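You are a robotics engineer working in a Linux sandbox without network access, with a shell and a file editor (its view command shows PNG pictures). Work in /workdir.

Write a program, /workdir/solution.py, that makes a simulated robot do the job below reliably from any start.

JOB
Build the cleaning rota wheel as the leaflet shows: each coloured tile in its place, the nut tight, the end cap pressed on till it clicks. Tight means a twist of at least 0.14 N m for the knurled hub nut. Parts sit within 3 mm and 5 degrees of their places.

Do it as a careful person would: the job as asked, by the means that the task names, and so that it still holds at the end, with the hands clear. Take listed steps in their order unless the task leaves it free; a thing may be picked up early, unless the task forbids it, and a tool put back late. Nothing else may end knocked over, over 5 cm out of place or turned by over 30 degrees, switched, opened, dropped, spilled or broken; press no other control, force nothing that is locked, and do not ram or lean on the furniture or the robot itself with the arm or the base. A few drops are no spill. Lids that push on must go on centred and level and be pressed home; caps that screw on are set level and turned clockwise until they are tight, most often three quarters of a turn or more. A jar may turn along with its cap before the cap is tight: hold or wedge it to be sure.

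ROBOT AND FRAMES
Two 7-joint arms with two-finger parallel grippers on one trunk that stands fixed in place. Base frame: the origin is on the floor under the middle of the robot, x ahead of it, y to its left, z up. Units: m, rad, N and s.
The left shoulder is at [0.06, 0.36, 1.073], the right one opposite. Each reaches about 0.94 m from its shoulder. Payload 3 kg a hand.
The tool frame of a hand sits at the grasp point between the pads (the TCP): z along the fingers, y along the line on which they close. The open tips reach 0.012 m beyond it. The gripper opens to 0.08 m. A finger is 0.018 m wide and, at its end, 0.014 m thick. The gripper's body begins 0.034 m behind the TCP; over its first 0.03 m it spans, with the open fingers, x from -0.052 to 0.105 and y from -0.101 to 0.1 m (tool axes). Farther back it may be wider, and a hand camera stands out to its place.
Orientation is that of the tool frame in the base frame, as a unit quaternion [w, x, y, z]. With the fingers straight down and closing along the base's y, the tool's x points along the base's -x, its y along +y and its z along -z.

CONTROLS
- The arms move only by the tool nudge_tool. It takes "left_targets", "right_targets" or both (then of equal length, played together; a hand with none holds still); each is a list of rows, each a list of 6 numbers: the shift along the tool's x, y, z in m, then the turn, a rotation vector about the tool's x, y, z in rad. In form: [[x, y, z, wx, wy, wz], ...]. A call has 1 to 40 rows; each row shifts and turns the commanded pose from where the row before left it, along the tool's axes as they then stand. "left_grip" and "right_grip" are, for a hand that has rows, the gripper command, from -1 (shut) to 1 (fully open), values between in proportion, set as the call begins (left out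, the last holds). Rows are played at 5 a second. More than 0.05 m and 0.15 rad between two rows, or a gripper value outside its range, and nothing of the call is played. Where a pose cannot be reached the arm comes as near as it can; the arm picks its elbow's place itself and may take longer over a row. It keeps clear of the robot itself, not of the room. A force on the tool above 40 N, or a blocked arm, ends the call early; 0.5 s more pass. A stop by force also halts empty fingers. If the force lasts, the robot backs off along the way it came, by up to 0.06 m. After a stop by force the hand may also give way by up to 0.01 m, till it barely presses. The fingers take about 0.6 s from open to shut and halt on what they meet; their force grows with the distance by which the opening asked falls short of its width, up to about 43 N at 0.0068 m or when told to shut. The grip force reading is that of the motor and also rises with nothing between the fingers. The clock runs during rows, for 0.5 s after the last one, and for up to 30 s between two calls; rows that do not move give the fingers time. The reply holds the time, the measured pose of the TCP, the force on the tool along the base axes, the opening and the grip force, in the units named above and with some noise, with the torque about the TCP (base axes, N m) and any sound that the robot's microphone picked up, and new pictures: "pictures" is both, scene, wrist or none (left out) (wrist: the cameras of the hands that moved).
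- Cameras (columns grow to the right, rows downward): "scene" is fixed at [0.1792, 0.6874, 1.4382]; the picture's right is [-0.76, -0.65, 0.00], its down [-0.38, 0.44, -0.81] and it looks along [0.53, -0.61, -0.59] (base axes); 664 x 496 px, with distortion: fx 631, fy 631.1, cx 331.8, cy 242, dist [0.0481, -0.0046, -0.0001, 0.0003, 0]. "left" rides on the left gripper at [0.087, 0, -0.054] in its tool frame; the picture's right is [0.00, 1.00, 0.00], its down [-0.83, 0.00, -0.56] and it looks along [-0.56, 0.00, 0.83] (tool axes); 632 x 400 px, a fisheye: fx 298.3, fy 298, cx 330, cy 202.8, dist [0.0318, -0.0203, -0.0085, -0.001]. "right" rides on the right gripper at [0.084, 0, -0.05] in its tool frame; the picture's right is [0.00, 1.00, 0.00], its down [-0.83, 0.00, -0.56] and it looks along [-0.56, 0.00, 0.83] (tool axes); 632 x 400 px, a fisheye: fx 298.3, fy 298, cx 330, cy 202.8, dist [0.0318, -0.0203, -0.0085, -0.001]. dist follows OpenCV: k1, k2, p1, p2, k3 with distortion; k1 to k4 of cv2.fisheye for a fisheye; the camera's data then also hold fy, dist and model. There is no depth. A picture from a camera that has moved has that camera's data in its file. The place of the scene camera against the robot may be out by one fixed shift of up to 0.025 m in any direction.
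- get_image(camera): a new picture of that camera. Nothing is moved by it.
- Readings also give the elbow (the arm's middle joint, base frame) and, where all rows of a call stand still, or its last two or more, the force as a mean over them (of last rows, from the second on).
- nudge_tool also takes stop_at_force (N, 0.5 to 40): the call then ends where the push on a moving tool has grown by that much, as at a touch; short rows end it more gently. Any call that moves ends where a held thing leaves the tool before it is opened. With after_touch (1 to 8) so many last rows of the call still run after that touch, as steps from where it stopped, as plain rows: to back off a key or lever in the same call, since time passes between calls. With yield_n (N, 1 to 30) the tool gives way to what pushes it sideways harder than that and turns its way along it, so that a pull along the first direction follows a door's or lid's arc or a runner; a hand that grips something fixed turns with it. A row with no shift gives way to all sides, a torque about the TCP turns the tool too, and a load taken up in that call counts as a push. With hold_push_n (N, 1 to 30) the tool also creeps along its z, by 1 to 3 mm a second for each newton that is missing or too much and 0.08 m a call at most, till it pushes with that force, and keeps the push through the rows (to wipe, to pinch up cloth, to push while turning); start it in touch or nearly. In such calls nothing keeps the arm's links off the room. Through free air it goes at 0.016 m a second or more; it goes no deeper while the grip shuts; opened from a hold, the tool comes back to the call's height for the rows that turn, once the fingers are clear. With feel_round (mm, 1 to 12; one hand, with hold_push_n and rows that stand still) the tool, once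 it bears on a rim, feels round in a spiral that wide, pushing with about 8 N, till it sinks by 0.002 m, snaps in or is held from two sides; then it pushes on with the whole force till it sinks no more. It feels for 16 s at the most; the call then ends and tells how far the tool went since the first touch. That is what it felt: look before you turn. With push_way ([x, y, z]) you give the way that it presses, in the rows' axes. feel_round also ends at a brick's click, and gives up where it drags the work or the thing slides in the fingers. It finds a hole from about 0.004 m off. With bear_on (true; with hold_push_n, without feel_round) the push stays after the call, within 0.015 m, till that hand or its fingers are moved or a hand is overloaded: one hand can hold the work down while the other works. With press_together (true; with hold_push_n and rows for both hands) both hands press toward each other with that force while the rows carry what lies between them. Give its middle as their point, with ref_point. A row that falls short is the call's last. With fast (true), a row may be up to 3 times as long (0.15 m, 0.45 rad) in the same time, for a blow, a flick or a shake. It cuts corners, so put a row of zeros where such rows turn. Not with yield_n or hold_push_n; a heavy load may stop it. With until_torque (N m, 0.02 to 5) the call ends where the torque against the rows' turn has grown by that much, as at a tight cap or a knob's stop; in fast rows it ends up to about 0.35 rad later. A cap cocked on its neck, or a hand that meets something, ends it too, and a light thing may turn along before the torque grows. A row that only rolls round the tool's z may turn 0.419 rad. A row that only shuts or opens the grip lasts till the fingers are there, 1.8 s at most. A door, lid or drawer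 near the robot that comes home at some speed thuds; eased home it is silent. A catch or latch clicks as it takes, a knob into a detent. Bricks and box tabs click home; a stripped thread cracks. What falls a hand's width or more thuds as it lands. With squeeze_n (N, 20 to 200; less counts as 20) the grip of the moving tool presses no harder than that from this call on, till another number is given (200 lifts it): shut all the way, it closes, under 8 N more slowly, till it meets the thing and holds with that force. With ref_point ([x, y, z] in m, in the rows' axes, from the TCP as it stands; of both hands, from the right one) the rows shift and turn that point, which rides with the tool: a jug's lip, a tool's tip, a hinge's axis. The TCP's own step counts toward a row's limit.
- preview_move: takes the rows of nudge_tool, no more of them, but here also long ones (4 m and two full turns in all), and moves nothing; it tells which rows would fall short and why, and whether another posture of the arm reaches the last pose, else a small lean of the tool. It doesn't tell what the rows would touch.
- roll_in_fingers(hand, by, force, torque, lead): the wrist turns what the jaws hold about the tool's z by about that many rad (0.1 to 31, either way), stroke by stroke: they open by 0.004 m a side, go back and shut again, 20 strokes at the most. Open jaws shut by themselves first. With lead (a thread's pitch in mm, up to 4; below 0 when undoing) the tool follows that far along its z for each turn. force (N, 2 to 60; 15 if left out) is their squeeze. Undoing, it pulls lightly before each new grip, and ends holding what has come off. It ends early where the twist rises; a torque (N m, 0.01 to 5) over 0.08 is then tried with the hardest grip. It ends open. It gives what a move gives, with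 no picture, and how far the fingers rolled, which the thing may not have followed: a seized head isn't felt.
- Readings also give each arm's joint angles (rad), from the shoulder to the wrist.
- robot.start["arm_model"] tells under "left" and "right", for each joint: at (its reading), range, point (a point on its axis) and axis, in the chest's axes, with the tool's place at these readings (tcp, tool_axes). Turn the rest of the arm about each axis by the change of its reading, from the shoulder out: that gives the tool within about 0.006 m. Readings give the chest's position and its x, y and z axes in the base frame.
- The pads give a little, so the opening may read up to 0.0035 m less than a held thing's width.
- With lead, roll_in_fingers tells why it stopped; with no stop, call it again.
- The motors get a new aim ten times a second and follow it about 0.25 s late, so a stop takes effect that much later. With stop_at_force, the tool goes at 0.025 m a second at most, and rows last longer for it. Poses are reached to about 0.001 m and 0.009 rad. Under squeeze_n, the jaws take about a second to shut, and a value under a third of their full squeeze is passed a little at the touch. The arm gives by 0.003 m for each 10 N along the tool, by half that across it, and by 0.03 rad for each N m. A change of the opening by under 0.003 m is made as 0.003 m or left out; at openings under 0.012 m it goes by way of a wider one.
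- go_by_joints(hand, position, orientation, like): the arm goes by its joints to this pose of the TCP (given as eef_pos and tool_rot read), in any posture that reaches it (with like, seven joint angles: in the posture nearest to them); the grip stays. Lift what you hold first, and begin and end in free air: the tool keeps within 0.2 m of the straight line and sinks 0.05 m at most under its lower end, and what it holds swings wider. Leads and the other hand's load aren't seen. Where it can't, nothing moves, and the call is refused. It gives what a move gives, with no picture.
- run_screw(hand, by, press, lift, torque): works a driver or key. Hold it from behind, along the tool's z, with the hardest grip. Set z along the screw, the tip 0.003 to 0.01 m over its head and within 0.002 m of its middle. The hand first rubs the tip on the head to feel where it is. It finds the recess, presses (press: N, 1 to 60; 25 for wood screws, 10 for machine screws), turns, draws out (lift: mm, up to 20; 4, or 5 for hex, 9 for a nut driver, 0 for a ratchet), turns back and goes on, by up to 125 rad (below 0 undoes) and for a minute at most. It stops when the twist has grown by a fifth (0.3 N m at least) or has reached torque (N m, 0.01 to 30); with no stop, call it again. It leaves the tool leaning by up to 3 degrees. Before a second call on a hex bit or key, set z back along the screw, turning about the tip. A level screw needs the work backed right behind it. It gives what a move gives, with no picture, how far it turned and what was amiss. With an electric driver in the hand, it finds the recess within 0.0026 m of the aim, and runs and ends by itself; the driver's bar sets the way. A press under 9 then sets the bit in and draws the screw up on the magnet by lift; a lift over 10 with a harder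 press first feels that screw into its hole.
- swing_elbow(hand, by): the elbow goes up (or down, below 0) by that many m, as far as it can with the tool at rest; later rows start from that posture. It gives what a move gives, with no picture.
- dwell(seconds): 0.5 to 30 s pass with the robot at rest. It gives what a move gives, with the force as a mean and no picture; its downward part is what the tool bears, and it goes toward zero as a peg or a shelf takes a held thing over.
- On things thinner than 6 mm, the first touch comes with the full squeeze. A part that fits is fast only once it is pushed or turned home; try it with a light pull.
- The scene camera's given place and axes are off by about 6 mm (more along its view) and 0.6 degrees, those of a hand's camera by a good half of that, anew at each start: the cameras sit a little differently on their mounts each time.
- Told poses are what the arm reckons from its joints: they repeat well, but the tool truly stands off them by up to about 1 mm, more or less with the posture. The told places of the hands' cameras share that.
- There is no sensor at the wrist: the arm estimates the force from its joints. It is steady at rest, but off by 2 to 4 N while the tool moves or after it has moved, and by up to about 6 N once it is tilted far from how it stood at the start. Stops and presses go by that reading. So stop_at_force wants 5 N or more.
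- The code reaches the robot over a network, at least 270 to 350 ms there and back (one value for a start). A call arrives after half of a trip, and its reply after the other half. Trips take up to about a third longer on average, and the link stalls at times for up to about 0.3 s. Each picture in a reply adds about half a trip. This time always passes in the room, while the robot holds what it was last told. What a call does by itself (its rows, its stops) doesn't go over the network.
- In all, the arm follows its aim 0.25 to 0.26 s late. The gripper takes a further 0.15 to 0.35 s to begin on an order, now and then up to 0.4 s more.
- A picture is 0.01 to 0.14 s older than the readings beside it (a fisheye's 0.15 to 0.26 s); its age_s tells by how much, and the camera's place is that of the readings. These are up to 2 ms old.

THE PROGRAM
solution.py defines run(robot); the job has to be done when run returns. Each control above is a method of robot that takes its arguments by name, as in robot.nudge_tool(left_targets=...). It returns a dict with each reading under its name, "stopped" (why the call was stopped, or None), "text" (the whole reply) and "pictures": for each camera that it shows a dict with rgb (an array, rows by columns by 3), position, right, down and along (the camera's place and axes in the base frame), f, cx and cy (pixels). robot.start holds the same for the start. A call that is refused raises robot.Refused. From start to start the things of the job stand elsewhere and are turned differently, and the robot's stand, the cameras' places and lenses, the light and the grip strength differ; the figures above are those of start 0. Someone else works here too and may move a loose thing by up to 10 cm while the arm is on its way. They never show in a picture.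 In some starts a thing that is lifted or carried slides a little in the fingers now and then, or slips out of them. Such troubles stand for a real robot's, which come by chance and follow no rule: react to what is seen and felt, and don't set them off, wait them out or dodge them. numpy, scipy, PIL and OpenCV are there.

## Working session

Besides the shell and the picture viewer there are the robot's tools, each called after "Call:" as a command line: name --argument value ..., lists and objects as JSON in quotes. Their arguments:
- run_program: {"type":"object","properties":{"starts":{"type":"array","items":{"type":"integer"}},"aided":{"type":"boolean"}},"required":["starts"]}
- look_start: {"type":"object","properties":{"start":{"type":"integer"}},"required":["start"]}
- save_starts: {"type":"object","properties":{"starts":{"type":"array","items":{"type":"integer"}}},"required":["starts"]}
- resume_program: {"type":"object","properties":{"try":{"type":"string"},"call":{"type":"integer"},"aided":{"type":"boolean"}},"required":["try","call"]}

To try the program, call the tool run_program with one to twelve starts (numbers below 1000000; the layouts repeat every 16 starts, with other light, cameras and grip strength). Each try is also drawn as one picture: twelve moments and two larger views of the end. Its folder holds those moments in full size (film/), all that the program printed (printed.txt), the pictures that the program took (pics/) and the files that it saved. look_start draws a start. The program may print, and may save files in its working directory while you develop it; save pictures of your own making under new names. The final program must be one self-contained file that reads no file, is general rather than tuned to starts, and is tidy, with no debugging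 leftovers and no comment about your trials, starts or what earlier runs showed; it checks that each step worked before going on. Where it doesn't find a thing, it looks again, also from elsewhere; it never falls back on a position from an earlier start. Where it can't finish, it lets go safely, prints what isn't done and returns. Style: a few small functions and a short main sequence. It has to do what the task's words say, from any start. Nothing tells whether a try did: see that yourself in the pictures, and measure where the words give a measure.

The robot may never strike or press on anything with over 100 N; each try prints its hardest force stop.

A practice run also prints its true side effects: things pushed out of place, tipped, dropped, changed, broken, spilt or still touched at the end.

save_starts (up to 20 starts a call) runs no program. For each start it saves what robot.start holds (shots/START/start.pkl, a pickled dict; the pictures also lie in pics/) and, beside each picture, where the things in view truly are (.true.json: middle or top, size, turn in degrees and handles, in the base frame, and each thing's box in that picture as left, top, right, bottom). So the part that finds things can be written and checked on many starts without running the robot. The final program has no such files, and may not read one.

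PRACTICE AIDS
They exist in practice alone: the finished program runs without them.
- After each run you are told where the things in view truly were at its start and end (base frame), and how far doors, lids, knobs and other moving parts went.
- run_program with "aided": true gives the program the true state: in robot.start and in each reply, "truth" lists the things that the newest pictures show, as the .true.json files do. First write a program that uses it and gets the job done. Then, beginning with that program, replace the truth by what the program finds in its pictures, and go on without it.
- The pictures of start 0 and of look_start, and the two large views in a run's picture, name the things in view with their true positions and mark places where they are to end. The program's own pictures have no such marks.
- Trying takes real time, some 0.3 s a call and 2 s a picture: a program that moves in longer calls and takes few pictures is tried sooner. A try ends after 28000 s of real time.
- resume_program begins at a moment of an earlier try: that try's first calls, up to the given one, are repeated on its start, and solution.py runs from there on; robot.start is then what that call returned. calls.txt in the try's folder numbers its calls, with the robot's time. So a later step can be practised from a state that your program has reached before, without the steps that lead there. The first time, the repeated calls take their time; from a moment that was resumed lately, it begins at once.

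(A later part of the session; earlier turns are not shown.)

```bash
cd /workdir; ls runs; wc -l dev/*.py; cat dev/p4_job.py
```

```text
002_start1
003_start0
004_start0
005_start12
006_start0
007_start0
008_start4
009_start4
010_start4
011_start4
012_start4
013_start4
014_start1
014_start2
014_start5
    29 dev/base.py
    21 dev/cam.py
    26 dev/colours.py
     4 dev/embed.py
    79 dev/fitbase.py
    29 dev/fv.py
    74 dev/hook.py
    16 dev/iktest.py
    33 dev/kin.py
  1213 dev/main.py
   253 dev/p1_model.py
   190 dev/p2_vision.py
   173 dev/p3_arm.py
   597 dev/p4_job.py
    18 dev/showfit.py
    22 dev/study.py
    23 dev/t_find.py
    32 dev/t_geo.py
    27 dev/t_plan.py
    34 dev/t_shape.py
  2893 total
# ---------------------------------------------------------------- the bench

class Bench:
    """The arms, and what is known of the things on the table."""

    def __init__(self, robot):
        self.arms = [Arm(robot, "left"), Arm(robot, "right")]
        self.base, self.leaflet, self.kit = make_base(), make_leaflet(), make_kit()
        self.stand = NEAR   # where the base's post stood at first
        self.tight = self.clicked = False

    def use(self, arm):
        for other in self.arms:
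            if other is not arm:
                other.park()
        return arm

    def place(self, part):
        return self.base.pose @ part.seat

    def loose(self):
        return [part for part in self.kit.values() if not part.done]

    def others(self, part):
        """The other things whose poses are known, with these poses."""
        things = [thing for thing in (self.base, self.leaflet, *self.kit.values()) if thing is not part]
        poses = [self.place(thing) if thing.done else thing.pose for thing in things]
        return [(thing, pose) for thing, pose in zip(things, poses) if pose is not None]

    def covers(self, part):
        """The solids that can hide a part."""
        return [planes for thing, pose in self.others(part) for planes in placed(pose, thing.solids)]

    def obstacles(self, part):
        return np.vstack([moved(pose, thing.points) for thing, pose in self.others(part)])

    def support(self, part, pose):
        """The height of the highest thing that a part with this pose can rest on."""
        points = self.obstacles(part)
        under = (distance(placed(levelled(pose), [prism(part.outline, -1, 0.012)]), points) < 0)
        under &= np.linalg.norm(points[:, :2] - self.base.pose[:2, 3], axis=1) > 0.005
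        return points[under, 2].max(initial=TABLE)

    def lane(self, goal):
        """Points all over the stretch of table that the base crosses when its post goes to a goal."""
        plate = moved(self.base.pose, surface(self.base.outline, 0, 0.01))
        return np.vstack([plate + np.r_[goal - self.base.pose[:2, 3], 0] * share for share in (0, 0.5, 1)])


def overhead(point, aim, height=0.3, lean=35 * DEG):
    """The waypoint from which the hand's camera looks at a point on the table from that height."""
    pose = tool_pose([0, 0, 0, aim, lean])
    sight = pose[:3, :3] @ (-0.56, 0, 0.83)
    return np.r_[(point[0], point[1], TABLE) + sight * height / sight[2] - pose[:3, :3] @ (0.086, 0, -0.052), aim, lean]


def sight_base(bench, arm):
    """Pictures of the base from several sides, each with the base's pose in the camera's frame."""
    base, sightings = bench.base, []
    for x, y in (0.56, 0.05), (0.6, 0.15), (0.6, -0.05), (0.52, 0.05):
        if arm.travel(np.array([x, y, TABLE + 0.27, np.pi, 0])):
            found, share = search(arm.look(), base, [], ANYHOW)
            if share > 0.55:
                break
    else:
        raise Trouble("the rota base was not found")
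    inward, across = arm.bearing(found[:3, 3]), -90 * DEG * np.sign(arm.shoulder[1])
    for aim, lean, back in (np.pi, 0, 0), (across, 0, 0.04), (across, 30, 0.02), (inward, 40, 0), (-across, 0, 0.06):
        if arm.travel(overhead(found[:3, 3] - back * toward(inward), aim, 0.23, lean * DEG)):
            view = arm.look()
            pose, share = fit(view, base, found, ANYHOW, search=0.012)
            if share < 0.55:
                pose, share = search(view, base, [], ANYHOW)
            if share > 0.55:
                sightings.append((view, between(view.camera, pose)))
    return sightings


def calibrate(bench, arm):
    """Finds how the camera truly sits on the hand: in the way that makes all sightings of the base agree."""
    def misses(values):
        error, stand = frame(values[:3], values[3:6]), frame(values[6:9], (0, 0, values[9]))
        rows = [twist(between(stand, view.told @ error @ seen)) / np.repeat((0.0005, 0.002), 3)
                for view, seen in sightings]
        return np.r_[np.ravel(rows), values[:6] / np.repeat((0.006, 0.01), 3), (values[8] - TABLE) / 0.0004]

    for _ in range(3):
        sightings = sight_base(bench, bench.use(arm))
        if len(sightings) >= 3:
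            last = sightings[-1][0].told @ sightings[-1][1]
            result = least_squares(misses, np.r_[np.zeros(6), last[:2, 3], TABLE, heading(last)], x_scale=1e-3)
            if np.abs(result.fun).max() < 5:
                arm.mount_error = frame(result.x[:3], result.x[3:6])
                bench.base.pose = frame(result.x[6:9], (0, 0, result.x[9]))
                return
    raise Trouble(f"the {arm.side} camera could not be calibrated")


def measure_base(bench, view, solids=()):
    """Updates the base's pose from a picture; False if the base is not where it was."""
    pose, share = fit(view, bench.base, bench.base.pose, (0.002, 0.002, 0.001, 0.002, 0.002, 0.02),
                      [*bench.covers(bench.base), *solids], search=0.004)
    if share > 0.6:
        bench.base.pose = pose
    return share > 0.6


def find_base(bench, view):
    """Updates the base's pose from a picture, wherever it stands; False if it is not seen."""
    if measure_base(bench, view):
        return True
    known, bench.base.pose = bench.base.pose, None
    for bench.base.pose in guesses(view, bench.base, []):
        bench.base.pose = fit(view, bench.base, bench.base.pose, ON_TABLE, bench.covers(bench.base), search=0.012)[0]
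        if measure_base(bench, view):
            return True
    bench.base.pose = known
    return False


def find(bench, view, part, heights):
    """The pose of a part that lies at about one of these heights over the table, or None."""
    for height in heights:
        pose, share = search(view, part, bench.covers(part), ANYHOW if height else ON_TABLE, TABLE + height)
        if share > 0.7 and (not height or abs(pose[2, 3] - bench.support(part, pose)) < 0.01):
            return by_print(view, part, pose)
    return None


def survey(bench):
    """Looks over the table, from one place after another, until the base and the loose parts are found."""
    base_found, views = False, []
    for part in bench.loose():
        part.pose = None
    for x, y in (0.75, 0.04), (0.75, -0.2), (0.75, 0.28), (0.62, -0.3), (0.62, 0.38), (0.82, -0.25), (0.85, 0.35):
        arm = bench.use(bench.arms[y < 0])
        if not arm.travel(overhead((x, y), 0, 0.36)):
            continue
        views.append(arm.look())
        if len(views) == 1 or bench.leaflet.pose is None:
            bench.leaflet.pose = next(guesses(views[-1], bench.leaflet, []), bench.leaflet.pose)
        base_found = base_found or find_base(bench, views[-1])
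        for part in bench.loose():
            if part.pose is None:
                part.pose = find(bench, views[-1], part, [0])
        for part in bench.loose():
            if part.pose is None and len(views) > 1:
                for view in views[:2] if len(views) == 2 else views[-1:]:
                    if part.pose is None:
                        part.pose = find(bench, view, part, [0.02, part.seat[2, 3], 0.035, 0.05])
        if base_found and all(part.pose is not None for part in bench.loose()):
            return


# ---------------------------------------------------------------- planning

def grasps(part, seating):
    """Ways to hold a part: (cost, aim in the part's frame, lean, how far the TCP stands back from its middle)."""
    if part.is_tile:
        stances = ((30, 0.016), (25, 0.016), (20, 0.022), (35, 0.01)) if seating else \
            ((15, 0), (0, 0), (30, 0.004), (15, 0.022), (0, -0.022))
        return [(rank * 0.4, side * 90 * DEG, lean * DEG, back)
                for side in (-1, 1) for rank, (lean, back) in enumerate(stances)]
    leans = (40, 35, 45) if seating else (30, 15, 40, 48)
    return [(rank * 0.5, aim * DEG, lean * DEG, 0.007 * np.sin(lean * DEG))
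            for aim in range(0, 360, 15) for rank, lean in enumerate(leans)]


def holding(part, pose, aim, lean, back):
    """The waypoint at which the fingers hold a part that has this pose."""
    aim += heading(pose)
    clear = 0.0075 if part.is_tile else part.height - part.grip_depth + 0.002
    tips = 0.012 * np.cos(lean) + 0.009 * np.sin(lean)
    return np.r_[pose[:3, 3] - back * toward(aim) + (0, 0, clear + tips), aim, lean]


def lifted(waypoint, height, back=0.0):
    return waypoint + np.r_[-back * toward(waypoint[3])[:2], height, 0, 0]


def clearance(solids, waypoints, points):
    """The least distance from solids that ride with the tool to the points."""
    least = 0.02
    for pose in map(tool_pose, waypoints):
        near = points[(np.linalg.norm(points - pose[:3, 3], axis=1) < 0.17) & (points[:, 2] > pose[2, 3] - 0.05)]
        if len(near):
            least = min(least, distance(solids, moved(np.linalg.inv(pose), near)).min())
    return least


class Plan:
    """How an arm takes a part and carries it, turning it, to above its seat or a spot on the table."""

    def __init__(self, arm, part, grasp, start, goal, turn, seating):
        self.arm, self.part, self.grasp, self.seating = arm, part, grasp, seating
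        self.start, self.goal = start, frame(goal[:3, 3], (0, 0, heading(start) + turn))
        self.take, self.put = holding(part, start, *grasp[1:]), holding(part, self.goal, *grasp[1:])
        self.put[3] = self.take[3] + turn
        self.hover = TABLE + POST + 0.012 - goal[2, 3] if seating and not part.is_tile else 0.03
        self.cost, self.opening, self.joints, self.lift = grasp[0] + 0.2 * abs(turn), 0.08, None, 0.04

    def route(self):
        """Low over the table, then to the seat from behind, so that the hand trails."""
        carry, behind = TABLE + self.lift - self.goal[2, 3], 0.11 * self.seating
        high = max(carry, self.hover)
        return [self.take, lifted(self.take, TABLE + self.lift - self.start[2, 3]), lifted(self.put, carry, behind),
                lifted(self.put, high, behind), lifted(self.put, high), lifted(self.put, self.hover)]

    def crowding(self, points):
        """Chooses the opening and the carrying height; returns a cost for how near the hand comes to things."""
        part, descent = self.part, [lifted(self.take, height) for height in (0, 0.01, 0.025)]
        for margin in 0.016, 0.011, 0.007:
            self.opening = min(part.width + margin, 0.08)
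            room = clearance(hand_solids(self.opening), descent, points)
            if room > margin / 4:
                break
        tall = points[points[:, 2] > TABLE + 0.03] if self.seating else points
        letting_go = [self.put] if part.is_tile or not self.seating else []
        if room < 0.001 or clearance(hand_solids(part.width + 0.01), letting_go, tall) < 0.004:
            return np.inf
        load = hand_solids(part.width) + placed(between(tool_pose(self.take), self.start), part.solids)
        for self.lift in 0.04, 0.07, POST + 0.02:
            way = filled_in(self.route()[1:-1], 0.015, 0.15)
            if clearance(load, way, points[points[:, 2] > TABLE + self.lift - 0.012]) > 0.005:
                return (max(0.008 - room, 0) / 0.003) ** 2 + (0.016 - margin) * 200 + (self.lift - 0.04) * 35
        return np.inf


def turns(arm, part, grasp, start, goal, seating):
    """By how much a part held like this may be turned on its way."""
    if part.is_tile or (part.marks and seating):
        turn = wrapped(heading(goal) - heading(start))
        return [turn, turn - np.sign(turn) * 2 * np.pi][:1 + (abs(turn) > 150 * DEG)]
    aim = heading(start) + grasp[1]
    if abs(wrapped(aim - arm.bearing(start[:3, 3]))) > 100 * DEG:
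        return []
    if part.marks:
        return [0]
    return [wrapped(arm.bearing(goal[:3, 3]) + off * DEG - aim) for off in (-35, 0, 35)]


def reachable_plans(bench, part, legs, seating):
    """The plans for legs (start, goal, cost) that an arm can follow, cheapest first."""
    found = []
    for arm in bench.arms:
        plans = [(Plan(arm, part, grasp, start, goal, turn, seating), cost)
                 for start, goal, cost in legs if max(arm.span(start), arm.span(goal)) < 0.93
                 for grasp in grasps(part, seating) for turn in turns(arm, part, grasp, start, goal, seating)]
        routes = [[lifted(plan.take, 0.15), *plan.route(), plan.put] for plan, _ in plans]
        for (plan, cost), joints, strain in zip(plans, *arm.chain.rate(routes)):
            plan.joints, plan.cost = joints, plan.cost + cost + strain
            found.append(plan)
    return sorted((plan for plan in found if np.isfinite(plan.cost)), key=lambda plan: plan.cost)


def clearest(bench, plans):
    """The cheapest of the plans once the things in their way are counted."""
    best = None
    points = bench.obstacles(plans[0].part) if plans else None
    for plan in plans[:60]:
        if best and plan.cost >= best.cost:
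            break
        plan.cost += plan.crowding(points)
        if plan.cost < (best.cost if best else np.inf):
            best = plan
    return best


def free_spots(bench, part, keep_clear=()):
    """Poses near the robot in which a part would lie clear of the other things and of the base's lane."""
    taken = np.r_[bench.obstacles(part), bench.lane(NEAR), bench.lane(bench.stand), *keep_clear][:, :2]
    places = [(x, y) for x in np.arange(0.53 + part.radius, 0.76, 0.04) for y in np.arange(-0.34, 0.48, 0.04)]
    places = [place for place in places if np.linalg.norm(taken - place, axis=1).min() > part.radius + 0.015]
    chosen = []
    for place in sorted(places, key=lambda place: np.hypot(place[0] - 0.55, place[1] - bench.base.pose[1, 3])):
        if all(np.hypot(*np.subtract(place, other)) > 0.07 for other in chosen):
            chosen.append(place)
    headings = np.arange(0, 360, 30) * DEG if part.is_tile else [heading(part.pose)]
    return [frame((*place, TABLE), (0, 0, angle)) for place in chosen[:8] for angle in headings]


def plan_aside(bench, part, keep_clear=()):
    """A plan that lays a part out of the way."""
    legs = [(levelled(part.pose), spot, 0) for spot in free_spots(bench, part, keep_clear)]
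    return clearest(bench, reachable_plans(bench, part, legs if part.is_tile else legs[:4], False))


def best_plan(bench, part):
    """A plan that seats the part, or else one that lays it where the arms can get it to its seat."""
    start, seat = levelled(part.pose), bench.place(part)
    direct = clearest(bench, reachable_plans(bench, part, [(start, seat, 0)], True))
    if direct and direct.cost < 2.5:
        return direct
    onward = {}
    for plan in reachable_plans(bench, part, [(spot, seat, 2) for spot in free_spots(bench, part)], True):
        onward.setdefault(id(plan.start), (start, plan.start, plan.cost))
    relay = clearest(bench, reachable_plans(bench, part, list(onward.values())[:24 if part.is_tile else 3], False))
    return min(filter(None, (direct, relay)), key=lambda plan: plan.cost, default=None)


# ---------------------------------------------------------------- handling

def holds(arm, part):
    return abs(arm.opening - part.width + 0.0015) < 0.003


def look_closely(bench, plan):
    """Takes the open hand to above a part and looks at it. False if it lies otherwise than planned."""
    arm, part = bench.use(plan.arm), plan.part
    if not arm.travel(lifted(plan.take, 0.05), plan.joints):
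        raise Trouble(f"the {arm.side} hand did not get to the {part.name}")
    arm.grip(plan.opening)
    view = arm.look()
    pose, share = fit(view, part, part.pose, ON_TABLE if part.pose[2, 3] < TABLE + 0.004 else ANYHOW, bench.covers(part))
    if share < 0.6:
        raise Trouble(f"the {part.name} is not where it was")
    part.pose = by_print(view, part, pose)
    return near(plan.start, levelled(part.pose), 0.007, 10 * DEG)


def pick(plan):
    """Grips the part. Returns its pose in the tool's frame."""
    arm, part = plan.arm, plan.part
    take = holding(part, levelled(part.pose), *plan.grasp[1:])
    plan.take = np.r_[take[:3], plan.take[3] + wrapped(take[3] - plan.take[3]), take[4]]
    arm.move(tool_pose(lifted(plan.take, 0.022)))
    if arm.move(tool_pose(plan.take), 0.005, stop_at_force=9):
        raise Trouble(f"the fingers met something beside the {part.name}")
    arm.grip(0)
    if not holds(arm, part):
        raise Trouble(f"the fingers missed the {part.name}")
    held = between(arm.pose, part.pose)
    held[1, 3] = 0
    return held


def measure_held(view, part, held):
    """The pose of a held part in the tool's frame, as a picture shows it: it may have slid."""
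    if not holds(view.arm, part):
        raise Trouble(f"the {part.name} slipped out of the fingers")
    for scale in 1, 2.5:
        pose, share = fit(view, part, view.tool @ held, np.multiply(IN_HAND, scale), about=view.tool, search=0.004 * scale)
        if share > 0.55 and near(view.tool @ held, pose, 0.008, 8 * DEG):
            return between(view.tool, pose)
    raise Trouble(f"the {part.name} slid in the fingers")


def line_up(bench, plan, held):
    """The tool's pose that seats the held part, by a fresh picture of part and base, and the part's place in it."""
    arm, part = plan.arm, plan.part
    view = arm.look()
    held = measure_held(view, part, held)
    if not measure_base(bench, view, placed(view.tool @ held, part.solids)):
        raise Trouble("the base is not where it was")
    seat = bench.place(part)
    turn = heading(seat if part.is_tile or part.marks else view.tool @ held)
    return frame(seat[:3, 3], (0, 0, turn)) @ np.linalg.inv(held), held[:3, 3]


def insert(bench, plan, held):
    """Lowers a tile into its pocket or a ring onto the post; where it catches, tries again a little to one side."""
    arm, part = plan.arm, plan.part
    entry = (RIB if part.is_tile else POST) - part.seat[2, 3]
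    for attempt in range(9):
        goal, middle = line_up(bench, plan, held)
        goal = frame(0.0006 * np.sqrt(attempt) * toward(2.4 * attempt)) @ goal
        if not arm.settle(raised(goal, entry + 0.003), middle):
            arm.move(raised(goal, entry - 0.006), 0.002, stop_at_force=6)
            if arm.pose[2, 3] < goal[2, 3] + entry - 0.0035:
                return goal
        arm.move(raised(arm.pose, 0.008))
    raise Trouble(f"the {part.name} did not go into its place")


def lower_ring(bench, plan, goal):
    """Guides a ring down the post as far as the hand has room."""
    points = bench.obstacles(plan.part)
    points = points[np.linalg.norm(points[:, :2] - bench.base.pose[:2, 3], axis=1) > 0.005]
    solids = hand_solids(plan.part.width + 0.009)
    for height in np.arange(0.0005, plan.arm.pose[2, 3] - goal[2, 3], 0.001):
        if distance(solids, moved(np.linalg.inv(raised(goal, height)), points)).min() > 0.001:
            plan.arm.move(raised(goal, height), 0.004, stop_at_force=8)
            return


def let_go(arm, part):
    arm.grip(max(part.width + 0.009, arm.opening))
    arm.move(raised(arm.pose, 0.045))


def put_back(plan):
    """Returns what the hand still holds to where it was taken, by the way it came."""
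    arm, way = plan.arm, filled_in(plan.route())
    if holds(arm, plan.part):
        reached = np.linalg.norm(way[:, :3] - arm.pose[:3, 3], axis=1).argmin()
        if reached > 1:
            arm.follow(way[reached:0:-1])
        arm.move(tool_pose(plan.take), 0.004, stop_at_force=6)
    let_go(arm, plan.part)


def carry(bench, plan):
    """Carries out a plan. Afterwards the part's pose is known again."""
    arm, part = plan.arm, plan.part
    if not look_closely(bench, plan):
        return
    try:
        held = pick(plan)
        if arm.follow(plan.route()):
            raise Trouble(f"the {part.name} met something on its way")
        if plan.seating:
            goal = insert(bench, plan, held)
            if not part.is_tile:
                lower_ring(bench, plan, goal)
        elif holds(arm, part):
            arm.move(plan.goal @ np.linalg.inv(held), 0.005, stop_at_force=7)
    except Trouble:
        put_back(plan)
        raise
    let_go(arm, part)
    view = arm.look()
    if plan.seating:
        part.done = True
        measure_base(bench, view)
        part.done = False
    expected = bench.place(part) if plan.seating else plan.goal
    pose, share = fit(view, part, expected, ANYHOW if plan.seating else ON_TABLE, bench.covers(part))
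    if share < 0.55:
        raise Trouble(f"the {part.name} is not where it was put")
    part.pose = pose


def in_place(bench, part):
    off = between(bench.place(part), part.pose)
    if part.is_tile:
        return near(np.eye(4), off, 0.0023, 3.5 * DEG)
    return np.linalg.norm(off[:2, 3]) < 0.0025 and abs(off[2, 3]) < 0.004 and tilt(off) < 5 * DEG


def over_post(bench, height, leans=(0,)):
    """Takes the hand that gets there best to above the post and measures the base anew.
    Returns that arm and its waypoint at that height on the post's axis."""
    post, options = bench.base.pose[:3, 3], []
    for arm in bench.arms:
        ends = [np.r_[post[:2], TABLE + height, arm.bearing(post) + aim * DEG, lean * DEG]
                for lean in leans for aim in ((-15, 15) if lean else (135, 180, 225))]
        joints, strains = arm.chain.rate([[lifted(end, 0.09), end] for end in ends])
        options += [(strain + 3 * end[4] + arm.parked, arm, end, posture) for strain, end, posture in zip(strains, ends, joints)]
    cost, arm, end, posture = min(options, key=lambda option: option[0])
    if np.isinf(cost) or not bench.use(arm).travel(lifted(end, 0.03), posture):
        raise Trouble("the post is out of reach")
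    arm.grip(0.046)
    if not measure_base(bench, arm.look()):
        raise Trouble("the base is not where it was")
    return arm, np.r_[bench.base.pose[:2, 3], end[2:]]


def slide_base(bench, goal):
    """Clears the way and slides the base over the table by the top of its post."""
    for part in bench.loose():
        while part.pose is not None and in_lane(bench, part, goal):
            plan = plan_aside(bench, part)
            if plan is None:
                raise Trouble(f"the {part.name} lies in the base's way")
            carry(bench, plan)
    arm, grasp = over_post(bench, POST + 0.004, (0, 35))
    if not arm.move(tool_pose(grasp), 0.005, stop_at_force=9):
        arm.grip(0)
        if arm.opening > 0.004:
            arm.move(tool_pose(np.r_[goal, grasp[2:]]), 0.005, stop_at_force=20)
            bench.base.pose[:2, 3] = arm.pose[:2, 3]
    arm.grip(0.03)
    arm.move(raised(arm.pose, 0.03))
    if not measure_base(bench, arm.look()) or np.linalg.norm(bench.base.pose[:2, 3] - goal) > 0.015:
        raise Trouble("the base did not slide as it should")


def in_lane(bench, part, goal):
    gap = distance(placed(part.pose, [prism(part.outline, -1, 1)]), bench.lane(goal)).min()
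    return gap < 0.005 and part.pose[2, 3] < TABLE + 0.004


def make_way(bench, part):
    """Lays the nearest neighbour that can be gripped aside."""
    around = [other for other in bench.loose() if other is not part and other.pose is not None]
    gaps = [distance(placed(other.pose, other.solids), moved(part.pose, part.points)).min() for other in around]
    for gap, other in sorted(zip(gaps, around), key=lambda pair: pair[0]):
        plan = plan_aside(bench, other, [moved(part.pose, part.points * 1.6)]) if gap < 0.04 else None
        if plan:
            return carry(bench, plan)
    raise Trouble(f"no hand can get the {part.name} to its place")


# ---------------------------------------------------------------- the job

def persist(bench, step, *arguments):
    """Repeats a step until it reports success; after trouble, everything is looked at anew."""
    troubles = 0
    for _ in range(16):
        try:
            if step(bench, *arguments):
                return
        except Trouble as trouble:
            troubles += 1
            if troubles > 5:
                raise
            print(f"{trouble}; looking again")
            survey(bench)
    raise Trouble("the work makes no headway")


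def mount(bench, part):
    """One move toward having the part in its place; True when it is there."""
    if part.pose is None:
        raise Trouble(f"the {part.name} is not to be seen")
    if not in_place(bench, part):
        plan = best_plan(bench, part)
        if (plan is None or plan.cost > 6) and np.linalg.norm(bench.base.pose[:2, 3] - NEAR) > 0.02:
            slide_base(bench, NEAR)
        elif plan is None:
            make_way(bench, part)
        else:
            carry(bench, plan)
    part.done = in_place(bench, part)
    return part.done


def tighten(bench):
    """Runs the nut down the thread; True when the twist has reached the torque with the nut on the collar."""
    nut = bench.kit["nut"]
    arm, grasp = over_post(bench, nut.seat[2, 3] + 0.0145)
    if arm.move(tool_pose(grasp), 0.005, stop_at_force=9):
        raise Trouble("the fingers met something beside the nut")
    arm.settle(tool_pose(grasp), np.zeros(3))
    stalled = False
    while not stalled and arm.pose[2, 3] > TABLE + NUT_TIGHT + 0.011:
        stopped = arm.read(arm.robot.roll_in_fingers(hand=arm.side, by=15, force=15, lead=PITCH, torque=TORQUE))
        stalled = "torque" in str(stopped) and arm.reply["fingers rolled"] < 1.5
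        if stopped and "torque" not in stopped:
            break
    let_go(arm, nut)
    pose, share = fit(arm.look(), nut, bench.base.pose @ frame((0, 0, NUT_TIGHT + 0.002)), ON_POST)
    height = between(bench.base.pose, pose)[2, 3] if share > 0.45 else NUT_LOOSE
    nut.seat = frame((0, 0, np.clip(height, NUT_TIGHT, NUT_LOOSE)))
    bench.tight = stalled and height < NUT_TIGHT + 0.003
    return bench.tight


def return_base(bench):
    """Slides the base back to where it stood, as far as the hands still reach its post."""
    goal = np.minimum(bench.stand, (0.755, 1))
    if np.linalg.norm(bench.base.pose[:2, 3] - goal) > 0.02:
        slide_base(bench, goal)
    return True


def press_cap(bench):
    """Presses on the cap with the shut fingertips; True when its click has been heard."""
    cap = bench.kit["cap"]
    arm, touch = over_post(bench, cap.seat[2, 3] + cap.height + 0.0135)
    arm.grip(0)
    arm.settle(tool_pose(lifted(touch, 0.012)), np.zeros(3))
    for force in 15, 28:
        if force == 15 or not bench.clicked:
            arm.move(tool_pose(lifted(touch, -0.025)), 0.003, stop_at_force=force)
            arm.move(tool_pose(lifted(touch, 0.012)), 0.005)
        bench.clicked = any(word in each.heard for each in bench.arms for word in ("snap", "click"))
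    arm.move(tool_pose(lifted(touch, 0.03)))
    return bench.clicked


def assemble(bench):
    for arm in bench.arms[::-1]:
        calibrate(bench, arm)
    survey(bench)
    bench.stand = bench.base.pose[:2, 3].copy()
    *parts, cap = bench.kit.values()
    for part in parts:
        persist(bench, mount, part)
    persist(bench, tighten)
    persist(bench, return_base)
    for arm in bench.arms:
        arm.heard = ""
    persist(bench, mount, cap)
    persist(bench, press_cap)


def run(robot):
    bench = Bench(robot)
    try:
        assemble(bench)
    except (Trouble, robot.Refused) as trouble:
        undone = [f"{part.name} not in place" for part in bench.loose()]
        undone += ["nut not tight"] * (not bench.tight) + ["cap not clicked on"] * (not bench.clicked)
        print(f"Stopped because {trouble}. Not done: {', '.join(undone)}.")
    for arm in bench.arms:
        arm.park()
```

```bash
cd /workdir; cat dev/p1_model.py dev/p3_arm.py
```

```text
"""Builds the cleaning rota wheel as its leaflet shows.

Poses are 4x4 matrices in the robot's base frame. A waypoint is (x, y, z, aim, lean): the fingers
point down, leaning toward the heading `aim`, with the hand's camera on the upper side.
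"""
import itertools

import cv2
import numpy as np
from scipy.optimize import least_squares
from scipy.spatial import ConvexHull
from scipy.spatial.transform import Rotation

DEG = np.pi / 180
TABLE = 0.74                                   # height of the table's top
TABLE_X, TABLE_Y = (0.50, 1.06), (-0.55, 0.62)  # the stretch of it that is searched; a wall bounds the right
PLATE, RIB, POST = 0.014, 0.0198, 0.101        # heights on the rota base
NUT_LOOSE, NUT_TIGHT, PITCH = 0.081, 0.0735, 1.25   # the nut's height where the thread takes it and when tight; mm a turn
TORQUE = 0.3                                   # N m: twice what counts as tight
NEAR = np.array([0.67, 0.05])                  # with its post here, all of the base is in reach


class Trouble(Exception):
    """A step did not work."""


# ---------------------------------------------------------------- geometry

def frame(shift=(0, 0, 0), turn=(0, 0, 0)):
    pose = np.eye(4)
    pose[:3, :3], pose[:3, 3] = Rotation.from_rotvec(turn).as_matrix(), shift
    return pose


def twist(pose):
    """Shift and rotation vector of a pose."""
    return np.r_[pose[:3, 3], Rotation.from_matrix(pose[:3, :3]).as_rotvec()]


def between(first, second):
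    return np.linalg.inv(first) @ second


def moved(pose, points):
    return np.asarray(points) @ pose[:3, :3].T + pose[:3, 3]


def raised(pose, height):
    return frame((0, 0, height)) @ pose


def heading(pose):
    return np.arctan2(pose[1, 0], pose[0, 0])


def tilt(pose):
    return np.arccos(np.clip(pose[2, 2], -1, 1))


def near(first, second, shift, turn):
    change = twist(between(first, second))
    return np.linalg.norm(change[:3]) < shift and np.linalg.norm(change[3:]) < turn


def levelled(pose):
    return frame(pose[:3, 3], (0, 0, heading(pose)))


def toward(angle):
    return np.array([np.cos(angle), np.sin(angle), 0.0])


def wrapped(angle):
    return (angle + np.pi) % (2 * np.pi) - np.pi


def tool_pose(waypoint):
    """The tool's pose at a waypoint, or its poses at an array of them."""
    waypoint = np.asarray(waypoint, float)
    turn = Rotation.from_euler("ZY", waypoint[..., 3:].reshape(-1, 2) * (1, -1)).as_matrix()
    pose = np.tile(np.eye(4), (len(turn), 1, 1))
    pose[:, :3, :3], pose[:, :3, 3] = turn * (1, -1, -1), waypoint[..., :3].reshape(-1, 3)
    return pose.reshape(waypoint.shape[:-1] + (4, 4))


def filled_in(route, step=0.02, turn=0.1):
    """The waypoints of a route, with more between them."""
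    points = [np.asarray(route[0], float)]
    for start, end in zip(route, route[1:]):
        change = np.subtract(end, start)
        count = max(np.linalg.norm(change[:3]) / step, np.abs(change[3:]).sum() / turn, 1)
        points.extend(np.linspace(start, end, int(np.ceil(count)) + 1)[1:])
    return np.array(points)


def circle(radius, count=36):
    return np.array([radius * toward(a)[:2] for a in np.arange(count) * 2 * np.pi / count])


def rectangle(x0, x1, y0, y1):
    return np.array([(x0, y0), (x1, y0), (x1, y1), (x0, y1)])


def at_height(outline, z):
    return np.c_[outline, np.full(len(outline), z)]


def prism(outline, low, high):
    """A convex solid, as the planes that bound it."""
    hull = ConvexHull(np.r_[at_height(outline, low), at_height(outline, high)])
    return np.unique(hull.equations.round(7), axis=0)


def placed(pose, solids):
    return [planes @ np.linalg.inv(pose) for planes in solids]


def distance(solids, points):
    """About how far each point lies outside the solids."""
    return np.min([(points @ planes[:, :3].T + planes[:, 3]).max(1) for planes in solids], axis=0)


def hidden(eye, points, solids, margin):
    """Which points a solid covers, seen from the eye."""
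    covered = np.zeros(len(points), bool)
    for planes in solids:
        near = planes[:, :3] @ eye + planes[:, 3] - margin
        far = points @ planes[:, :3].T + planes[:, 3] - margin
        crossing = near / (near - far + 1e-12)
        enters = np.where(near > far, crossing, 0).max(1).clip(0)
        leaves = np.where(near < far, crossing, 1).min(1).clip(None, 1)
        covered |= enters < leaves
    return covered


def rim(outline, z, spacing, inward=False):
    """Points along the edge of a level face, each with the way that leads off the face."""
    rows = []
    for start, end in zip(outline, np.roll(outline, -1, axis=0)):
        length = np.linalg.norm(end - start)
        out = (end - start)[::-1] * (1, -1) / length * (-1 if inward else 1)
        count = max(1, int(length / spacing))
        rows += [(*(start + (end - start) * (i + 0.5) / count), z, *out, 0) for i in range(count)]
    return np.array(rows)


def surface(outline, z, spacing=0.005):
    """Points all over a level face."""
    low, high = outline.min(0), outline.max(0)
    grid = at_height(np.mgrid[low[0]:high[0]:spacing, low[1]:high[1]:spacing].reshape(2, -1).T, z)
    return np.r_[grid[distance([prism(outline, z - 1, z + 1)], grid) < 0], rim(outline, z, spacing / 2)[:, :3]]


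def hand_solids(opening):
    """Fingers, palm, wrist, the block on the hand's back and the camera, in the tool frame."""
    half = opening / 2
    solids = [prism(rectangle(-0.021, 0.021, -0.101, 0.101), -0.06, -0.034),
              prism(rectangle(-0.030, 0.030, -0.104, 0.104), -0.12, -0.06),
              prism(rectangle(-0.052, 0, -0.018, 0.018), -0.08, -0.045),
              prism(circle(0.06, 8), -0.2, -0.105)]
    for side in (-1, 1):
        solids += [prism(rectangle(-0.009, 0.009, side * half, side * (half + 0.014)), -0.034, 0.012),
                   prism(rectangle(-0.011, 0.011, side * half, side * (half + 0.026)), -0.034, -0.012)]
    return solids + [prism(rectangle(0, 0.07, -0.008, 0.008), -0.096, -0.07),
                     prism(rectangle(0.068, 0.106, -0.017, 0.017), -0.085, -0.046)]


# ---------------------------------------------------------------- the kit

# Print that repeats round a part: how often, the bearing of one mark, its radii, and whether it is light (1) or dark (-1)
SPOKES = (6, 30 * DEG, np.r_[0.027:0.034:0.001, 0.06:0.064:0.001], -1)
WEEKS = (4, 0, np.linspace(0.019, 0.025, 7), 1)


class Part:
    """A part of the kit. Its frame lies in the middle of its underside; `seat` is its place on the base."""

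    def __init__(self, name, colour, tiers, seat=None, bore=0.0, marks=None):
        self.name, self.colour, self.seat, self.marks = name, colour, seat, marks
        self.outline, self.face = tiers[0]
        self.is_tile = len(self.outline) == 4
        self.height = tiers[-1][1]
        self.grip_depth = self.height - (tiers[0][1] if len(tiers) > 1 else 0)
        self.width, self.radius = np.ptp(tiers[-1][0][:, 0]), np.linalg.norm(self.outline, axis=1).max()
        self.solids = [prism(outline, 0, top) for outline, top in tiers]
        self.points = np.vstack([surface(outline, top) for outline, top in tiers])
        self.edges = rim(self.outline, self.face, 0.003)
        if bore:
            self.edges = np.r_[self.edges, rim(circle(bore, 16), self.height, 1, inward=True)]
        self.turns = range(0, 360, 8) if self.is_tile else [0]   # the headings in which it is sought
        self.mottled = []                                        # where its colour tells nothing
        self.pose, self.done = None, False


def make_tile(name, colour, bearing):
    outline = np.array([(-0.0221, -0.0323), (0.0221, -0.0578), (0.0221, 0.0578), (-0.0221, 0.0323)])
    seat = frame(0.08225 * toward(bearing * DEG) + (0, 0, PLATE), (0, 0, bearing * DEG))
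    return Part(name + " tile", colour, [(outline, 0.016)], seat)


def make_ring(name, colour, tiers, seat, bore=0.00435, marks=None):
    tiers = [(circle(radius), top) for radius, top in tiers]
    return Part(name, colour, tiers, frame((0, 0, seat)), bore, marks)


def make_base():
    """The base's frame lies under its post, with x leading away from the label."""
    plate, label = rectangle(-0.138, 0.114, -0.13, 0.13), rectangle(-0.135, -0.115, -0.121, 0.121)
    base = Part("base", (38, 9, 0.25), [(plate, PLATE)])
    hexagon = circle(1 / np.cos(30 * DEG), 6)[::-1, ::-1]
    edges = [rim(plate, PLATE, 0.008), rim(label, PLATE, 0.008, inward=True)]
    edges[0] = edges[0][(edges[0][:, 3] < 0.5) | (np.abs(edges[0][:, 1]) > 0.07)]
    for apothem, inward in (0.0558, True), (0.0595, False), (0.105, True), (0.1086, False):
        edges.append(rim(hexagon * apothem, RIB, 0.008, inward))
    spoke = rim(rectangle(0.073, 0.12, -0.0013, 0.0013), RIB, 0.008)
    spoke = spoke[spoke[:, 3] == 0]
    for bearing in np.arange(30, 360, 60) * DEG:
        edges.append(moved(frame(turn=(0, 0, bearing)), spoke.reshape(-1, 3)).reshape(-1, 6))
    base.edges = np.vstack(edges)
    ribs = base.edges[base.edges[:, 2] > PLATE, :3]
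    post = [at_height(circle(0.004, 6), z) for z in np.linspace(PLATE, POST, 20)]
    base.points = np.vstack([base.points, ribs, *post])
    base.solids.append(prism(circle(0.004, 8), 0, POST))
    base.turns, base.mottled = range(-42, 43, 3), [prism(hexagon * 0.1086, -1, 1), prism(label, -1, 1)]
    return base


def make_leaflet():
    """The leaflet leans back from its lower edge, in the middle of which its frame lies."""
    leaflet = Part("leaflet", "white", [(rectangle(0, 0.018, -0.21, 0.21), 0.004)])
    leaflet.turns, leaflet.mottled = range(-30, 31, 2), [prism(rectangle(0.018, 0.1, -0.3, 0.3), -1, 1)]
    leaflet.points = np.array([(0.45 * z, y, z) for y in np.linspace(-0.215, 0.215, 44) for z in np.arange(0, 0.27, 0.01)])
    leaflet.solids = [np.array([(-0.91, 0, 0.41, 0), (0, -1, 0, -0.21), (0, 1, 0, -0.21), (1, 0, 0, -0.2)])]
    return leaflet


def make_kit():
    """The parts in the leaflet's order. A colour is (hue, its spread, least saturation), white or black."""
    return dict(
        blue=make_tile("blue", (221, 20, 0.35), 300),
        yellow=make_tile("yellow", (56, 12, 0.45), 240),
        red=make_tile("red", (4, 12, 0.3), 180),
        purple=make_tile("purple", (282, 22, 0.25), 120),
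        green=make_tile("green", (123, 22, 0.25), 60),
        orange=make_tile("orange", (28, 11, 0.68), 0),
        spacer=make_ring("spacer bush", "white", [(0.0193, 0.018)], PLATE),
        wheel=make_ring("room number wheel", "white", [(0.067, 0.005), (0.0175, 0.019)], 0.032, marks=SPOKES),
        disc=make_ring("week disc", (175, 18, 0.35), [(0.0274, 0.012)], 0.051, marks=WEEKS),
        collar=make_ring("brass collar", (42, 12, 0.58), [(0.01325, 0.010)], 0.063),
        nut=make_ring("hub nut", "black", [(0.0159, 0.016)], NUT_LOOSE),
        cap=make_ring("end cap", (4, 12, 0.3), [(0.009, 0.0155)], 0.093, bore=0))


# ---------------------------------------------------------------- moving

FREE_AIR = TABLE + 0.19   # the fingertips clear everything on the table from here up


class Chain:
    """An arm's kinematics, for many postures at once."""

    def __init__(self, model, chest, lane):
        self.lane = lane   # the span of y that is free for the elbow, the wrist and the hand
        self.zero, (self.low, self.high) = np.array(model["at"]), np.array(model["range"]).T
        self.points, self.axes = np.add(model["point"], chest), np.array(model["axis"])
        self.tcp, self.turn = np.add(model["tcp"], chest), np.array(model["tool_axes"]).T
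        self.mirror = np.sign(self.axes[0, 2])

    def forward(self, joints):
        turn, shift, points, axes = np.eye(3)[None], np.zeros((len(joints), 3)), [], []
        for point, axis, change in zip(self.points, self.axes, (joints - self.zero).T):
            points.append(turn @ point + shift)
            axes.append(np.broadcast_to(turn @ axis, shift.shape))
            turn = turn @ Rotation.from_rotvec(np.outer(change, axis)).as_matrix()
            shift = points[-1] - turn @ point
        return turn @ self.tcp + shift, turn @ self.turn, np.stack(points, 1), np.stack(axes, 1)

    def step(self, joints, goals, damping):
        """One least-motion step toward the goals; also the miss before it and the joints' places."""
        tcp, turn, points, axes = self.forward(joints)
        spin = Rotation.from_matrix(goals[:, :3, :3] @ turn.transpose(0, 2, 1)).as_rotvec()
        miss = np.c_[goals[:, :3, 3] - tcp, 0.3 * spin]
        slopes = np.concatenate([np.cross(axes, tcp[:, None] - points), 0.3 * axes], 2)
        change = (slopes @ np.linalg.solve(slopes.transpose(0, 2, 1) @ slopes + damping * np.eye(6), miss[..., None]))
        change = change[..., 0] / (np.abs(change).max(1) / 0.4).clip(1)
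        return (joints + change).clip(self.low, self.high), np.linalg.norm(miss, axis=1), points

    def postures(self, waypoints, wrist):
        """Elbow-up postures for the waypoints, begun from the angles `wrist` of the last joint."""
        reach = waypoints[:, :2] - self.points[0, :2]
        joints = np.tile([0, 0.7, 0, 1.5, 0, 0.9, 0], (len(waypoints), 1))
        joints[:, 0], joints[:, 6] = self.mirror * np.arctan2(reach[:, 1], reach[:, 0]), wrist
        for damping in [1e-2] * 8 + [1e-3] * 8 + [1e-4] * 4:
            joints = self.step(joints, tool_pose(waypoints), damping)[0]
        return joints

    def strain(self, joints, routes):
        """How near the arm comes to its limits and to the sides of its lane along routes; infinite if it cannot follow."""
        worst, joints = np.zeros(len(routes)), joints.copy()
        for leg in range(routes.shape[1] - 1):
            change = routes[:, leg + 1] - routes[:, leg]
            for share in np.linspace(0, 1, int(np.abs(change / (0.05, 0.05, 0.05, 0.25, 0.25)).max()) + 2)[1:]:
                live = np.flatnonzero(np.isfinite(worst))
                if len(live):
                    goals = tool_pose(routes[live, leg] + share * change[live])
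                    for _ in range(3):
                        joints[live], miss, points = self.step(joints[live], goals, 1e-4)
                    worst[live] = np.maximum(worst[live], self.unease(joints[live], miss, points))
        return worst

    def unease(self, joints, miss, points):
        room = np.minimum(joints - self.low, self.high - joints).min(1)
        stretch = np.linalg.norm(points[:, 5] - points[:, 0], axis=1)
        aside = np.minimum(points[:, 3:, 1] - self.lane[0], self.lane[1] - points[:, 3:, 1]).min(1)
        cost = (((0.35 - room) / 0.15).clip(0) ** 2 + ((stretch - 0.69) / 0.012).clip(0) ** 2
                + ((0.045 - aside) / 0.02).clip(0) ** 2 + joints[:, 2] ** 2 + 0.2 * joints[:, 4] ** 2)
        able = (miss < 0.002) & (room > 0.1) & (stretch < 0.716) & (aside > 0) & (joints[:, 3] > 0.5)
        return np.where(able, cost, np.inf)

    def rate(self, routes):
        """For each route the best posture to begin it in, and its strain."""
        if not routes:
            return [], []
        routes = np.array(routes, float)
        begins = np.array([self.postures(routes[:, 0], wrist) for wrist in (-2.6, -0.8, 1.0)])
        strains = np.array([self.strain(joints, routes) for joints in begins])
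        return begins[strains.argmin(0), np.arange(len(routes))], strains.min(0)


class Arm:
    """One arm with its gripper and camera."""

    def __init__(self, robot, side):
        self.robot, self.side = robot, side
        lane, home = ((-0.13, 0.75), (0.42, 0.52)) if side == "left" else ((TABLE_Y[0] + 0.125, 0.28), (0.4, -0.36))
        self.chain = Chain(robot.start["arm_model"][side], robot.start["chest position"], lane)
        self.shoulder = self.chain.points[0]
        self.home = np.array([*home, TABLE + 0.3, np.pi, 0])
        self.mount_error, self.parked, self.heard = np.eye(4), False, ""
        self.read(robot.start)

    def read(self, reply):
        w, x, y, z = reply[self.side + "_tool_rot"]
        self.pose = frame(reply[self.side + "_eef_pos"], Rotation.from_quat((x, y, z, w)).as_rotvec())
        self.joints = np.array(reply[self.side + "_joint angles"])
        self.opening, self.force = reply[self.side + "_opening"], np.array(reply[self.side + "_force"])
        self.reply, self.heard = reply, self.heard + str(reply.get("heard") or "")
        return reply["stopped"]

    def bearing(self, point):
        """The heading from the shoulder to a point."""
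        return np.arctan2(point[1] - self.shoulder[1], point[0] - self.shoulder[0])

    def span(self, pose):
        """How far from the shoulder a pose lies, seen from above."""
        return np.linalg.norm(pose[:2, 3] - self.shoulder[:2])

    def nudge(self, rows, opening=None, **options):
        if opening is not None:
            options[self.side + "_grip"] = float(np.clip(opening / 0.04 - 1, -1, 1))
        options[self.side + "_targets"] = np.array(rows, float).tolist()
        return self.read(self.robot.nudge_tool(**options))

    def grip(self, opening):
        return self.nudge(np.zeros((1, 6)), opening)

    def look(self):
        self.nudge(np.zeros((1, 6)), pictures="wrist")
        return View(self.reply["pictures"][self.side], self)

    def through(self, poses, **options):
        """Moves the tool through poses that lie near each other. Returns why it stopped early, if it did."""
        for first in range(0, len(poses), 40):
            some = [self.pose, *poses[first:first + 40]]
            stopped = self.nudge([twist(between(a, b)) for a, b in zip(some, some[1:])], **options)
            if stopped:
                return stopped
        return None

    def move(self, goal, step=0.025, **options):
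        change = twist(between(self.pose, goal))
        count = int(max(np.linalg.norm(change[:3]) / step, np.linalg.norm(change[3:]) / 0.1)) + 1
        return self.through([self.pose @ frame(*(change * (i + 1) / count).reshape(2, 3)) for i in range(count)],
                            **options)

    def follow(self, route):
        poses = tool_pose(filled_in(route, 0.025))
        if not near(self.pose, poses[0], 0.01, 0.03):
            self.move(poses[0], 0.01)
        return self.through(poses[1:])

    def settle(self, goal, point):
        """Goes to a pose until a point that rides with the tool is there, as far as the joints' grain allows."""
        for attempt in range(5):
            stopped = self.move(goal, 0.01, stop_at_force=10)
            miss = moved(self.pose, point) - moved(goal, point)
            if stopped or np.linalg.norm(miss[:2]) < 0.0004 + 0.0001 * attempt:
                return stopped
        return None

    def rise(self, height):
        if self.pose[2, 3] < height - 0.002:
            self.move(raised(self.pose, height - self.pose[2, 3]))

    def travel(self, waypoint, joints=None):
        """Takes the empty hand to a waypoint by way of free air. False if it cannot get there."""
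        above = np.r_[waypoint[:2], max(waypoint[2], FREE_AIR), waypoint[3:]]
        if joints is None:
            (joints,), (strain,) = self.chain.rate([[above, waypoint]])
            if np.isinf(strain):
                return False
        self.rise(FREE_AIR)
        x, y, z, w = Rotation.from_matrix(tool_pose(above)[:3, :3]).as_quat().tolist()
        try:
            stopped = self.read(self.robot.go_by_joints(hand=self.side, position=above[:3].tolist(),
                                                        orientation=[w, x, y, z], like=joints.tolist()))
        except self.robot.Refused:
            return False
        self.parked = False
        return not stopped and (above[2] == waypoint[2] or not self.move(tool_pose(waypoint)))

    def park(self):
        if not self.parked:
            self.parked = self.travel(self.home)
```

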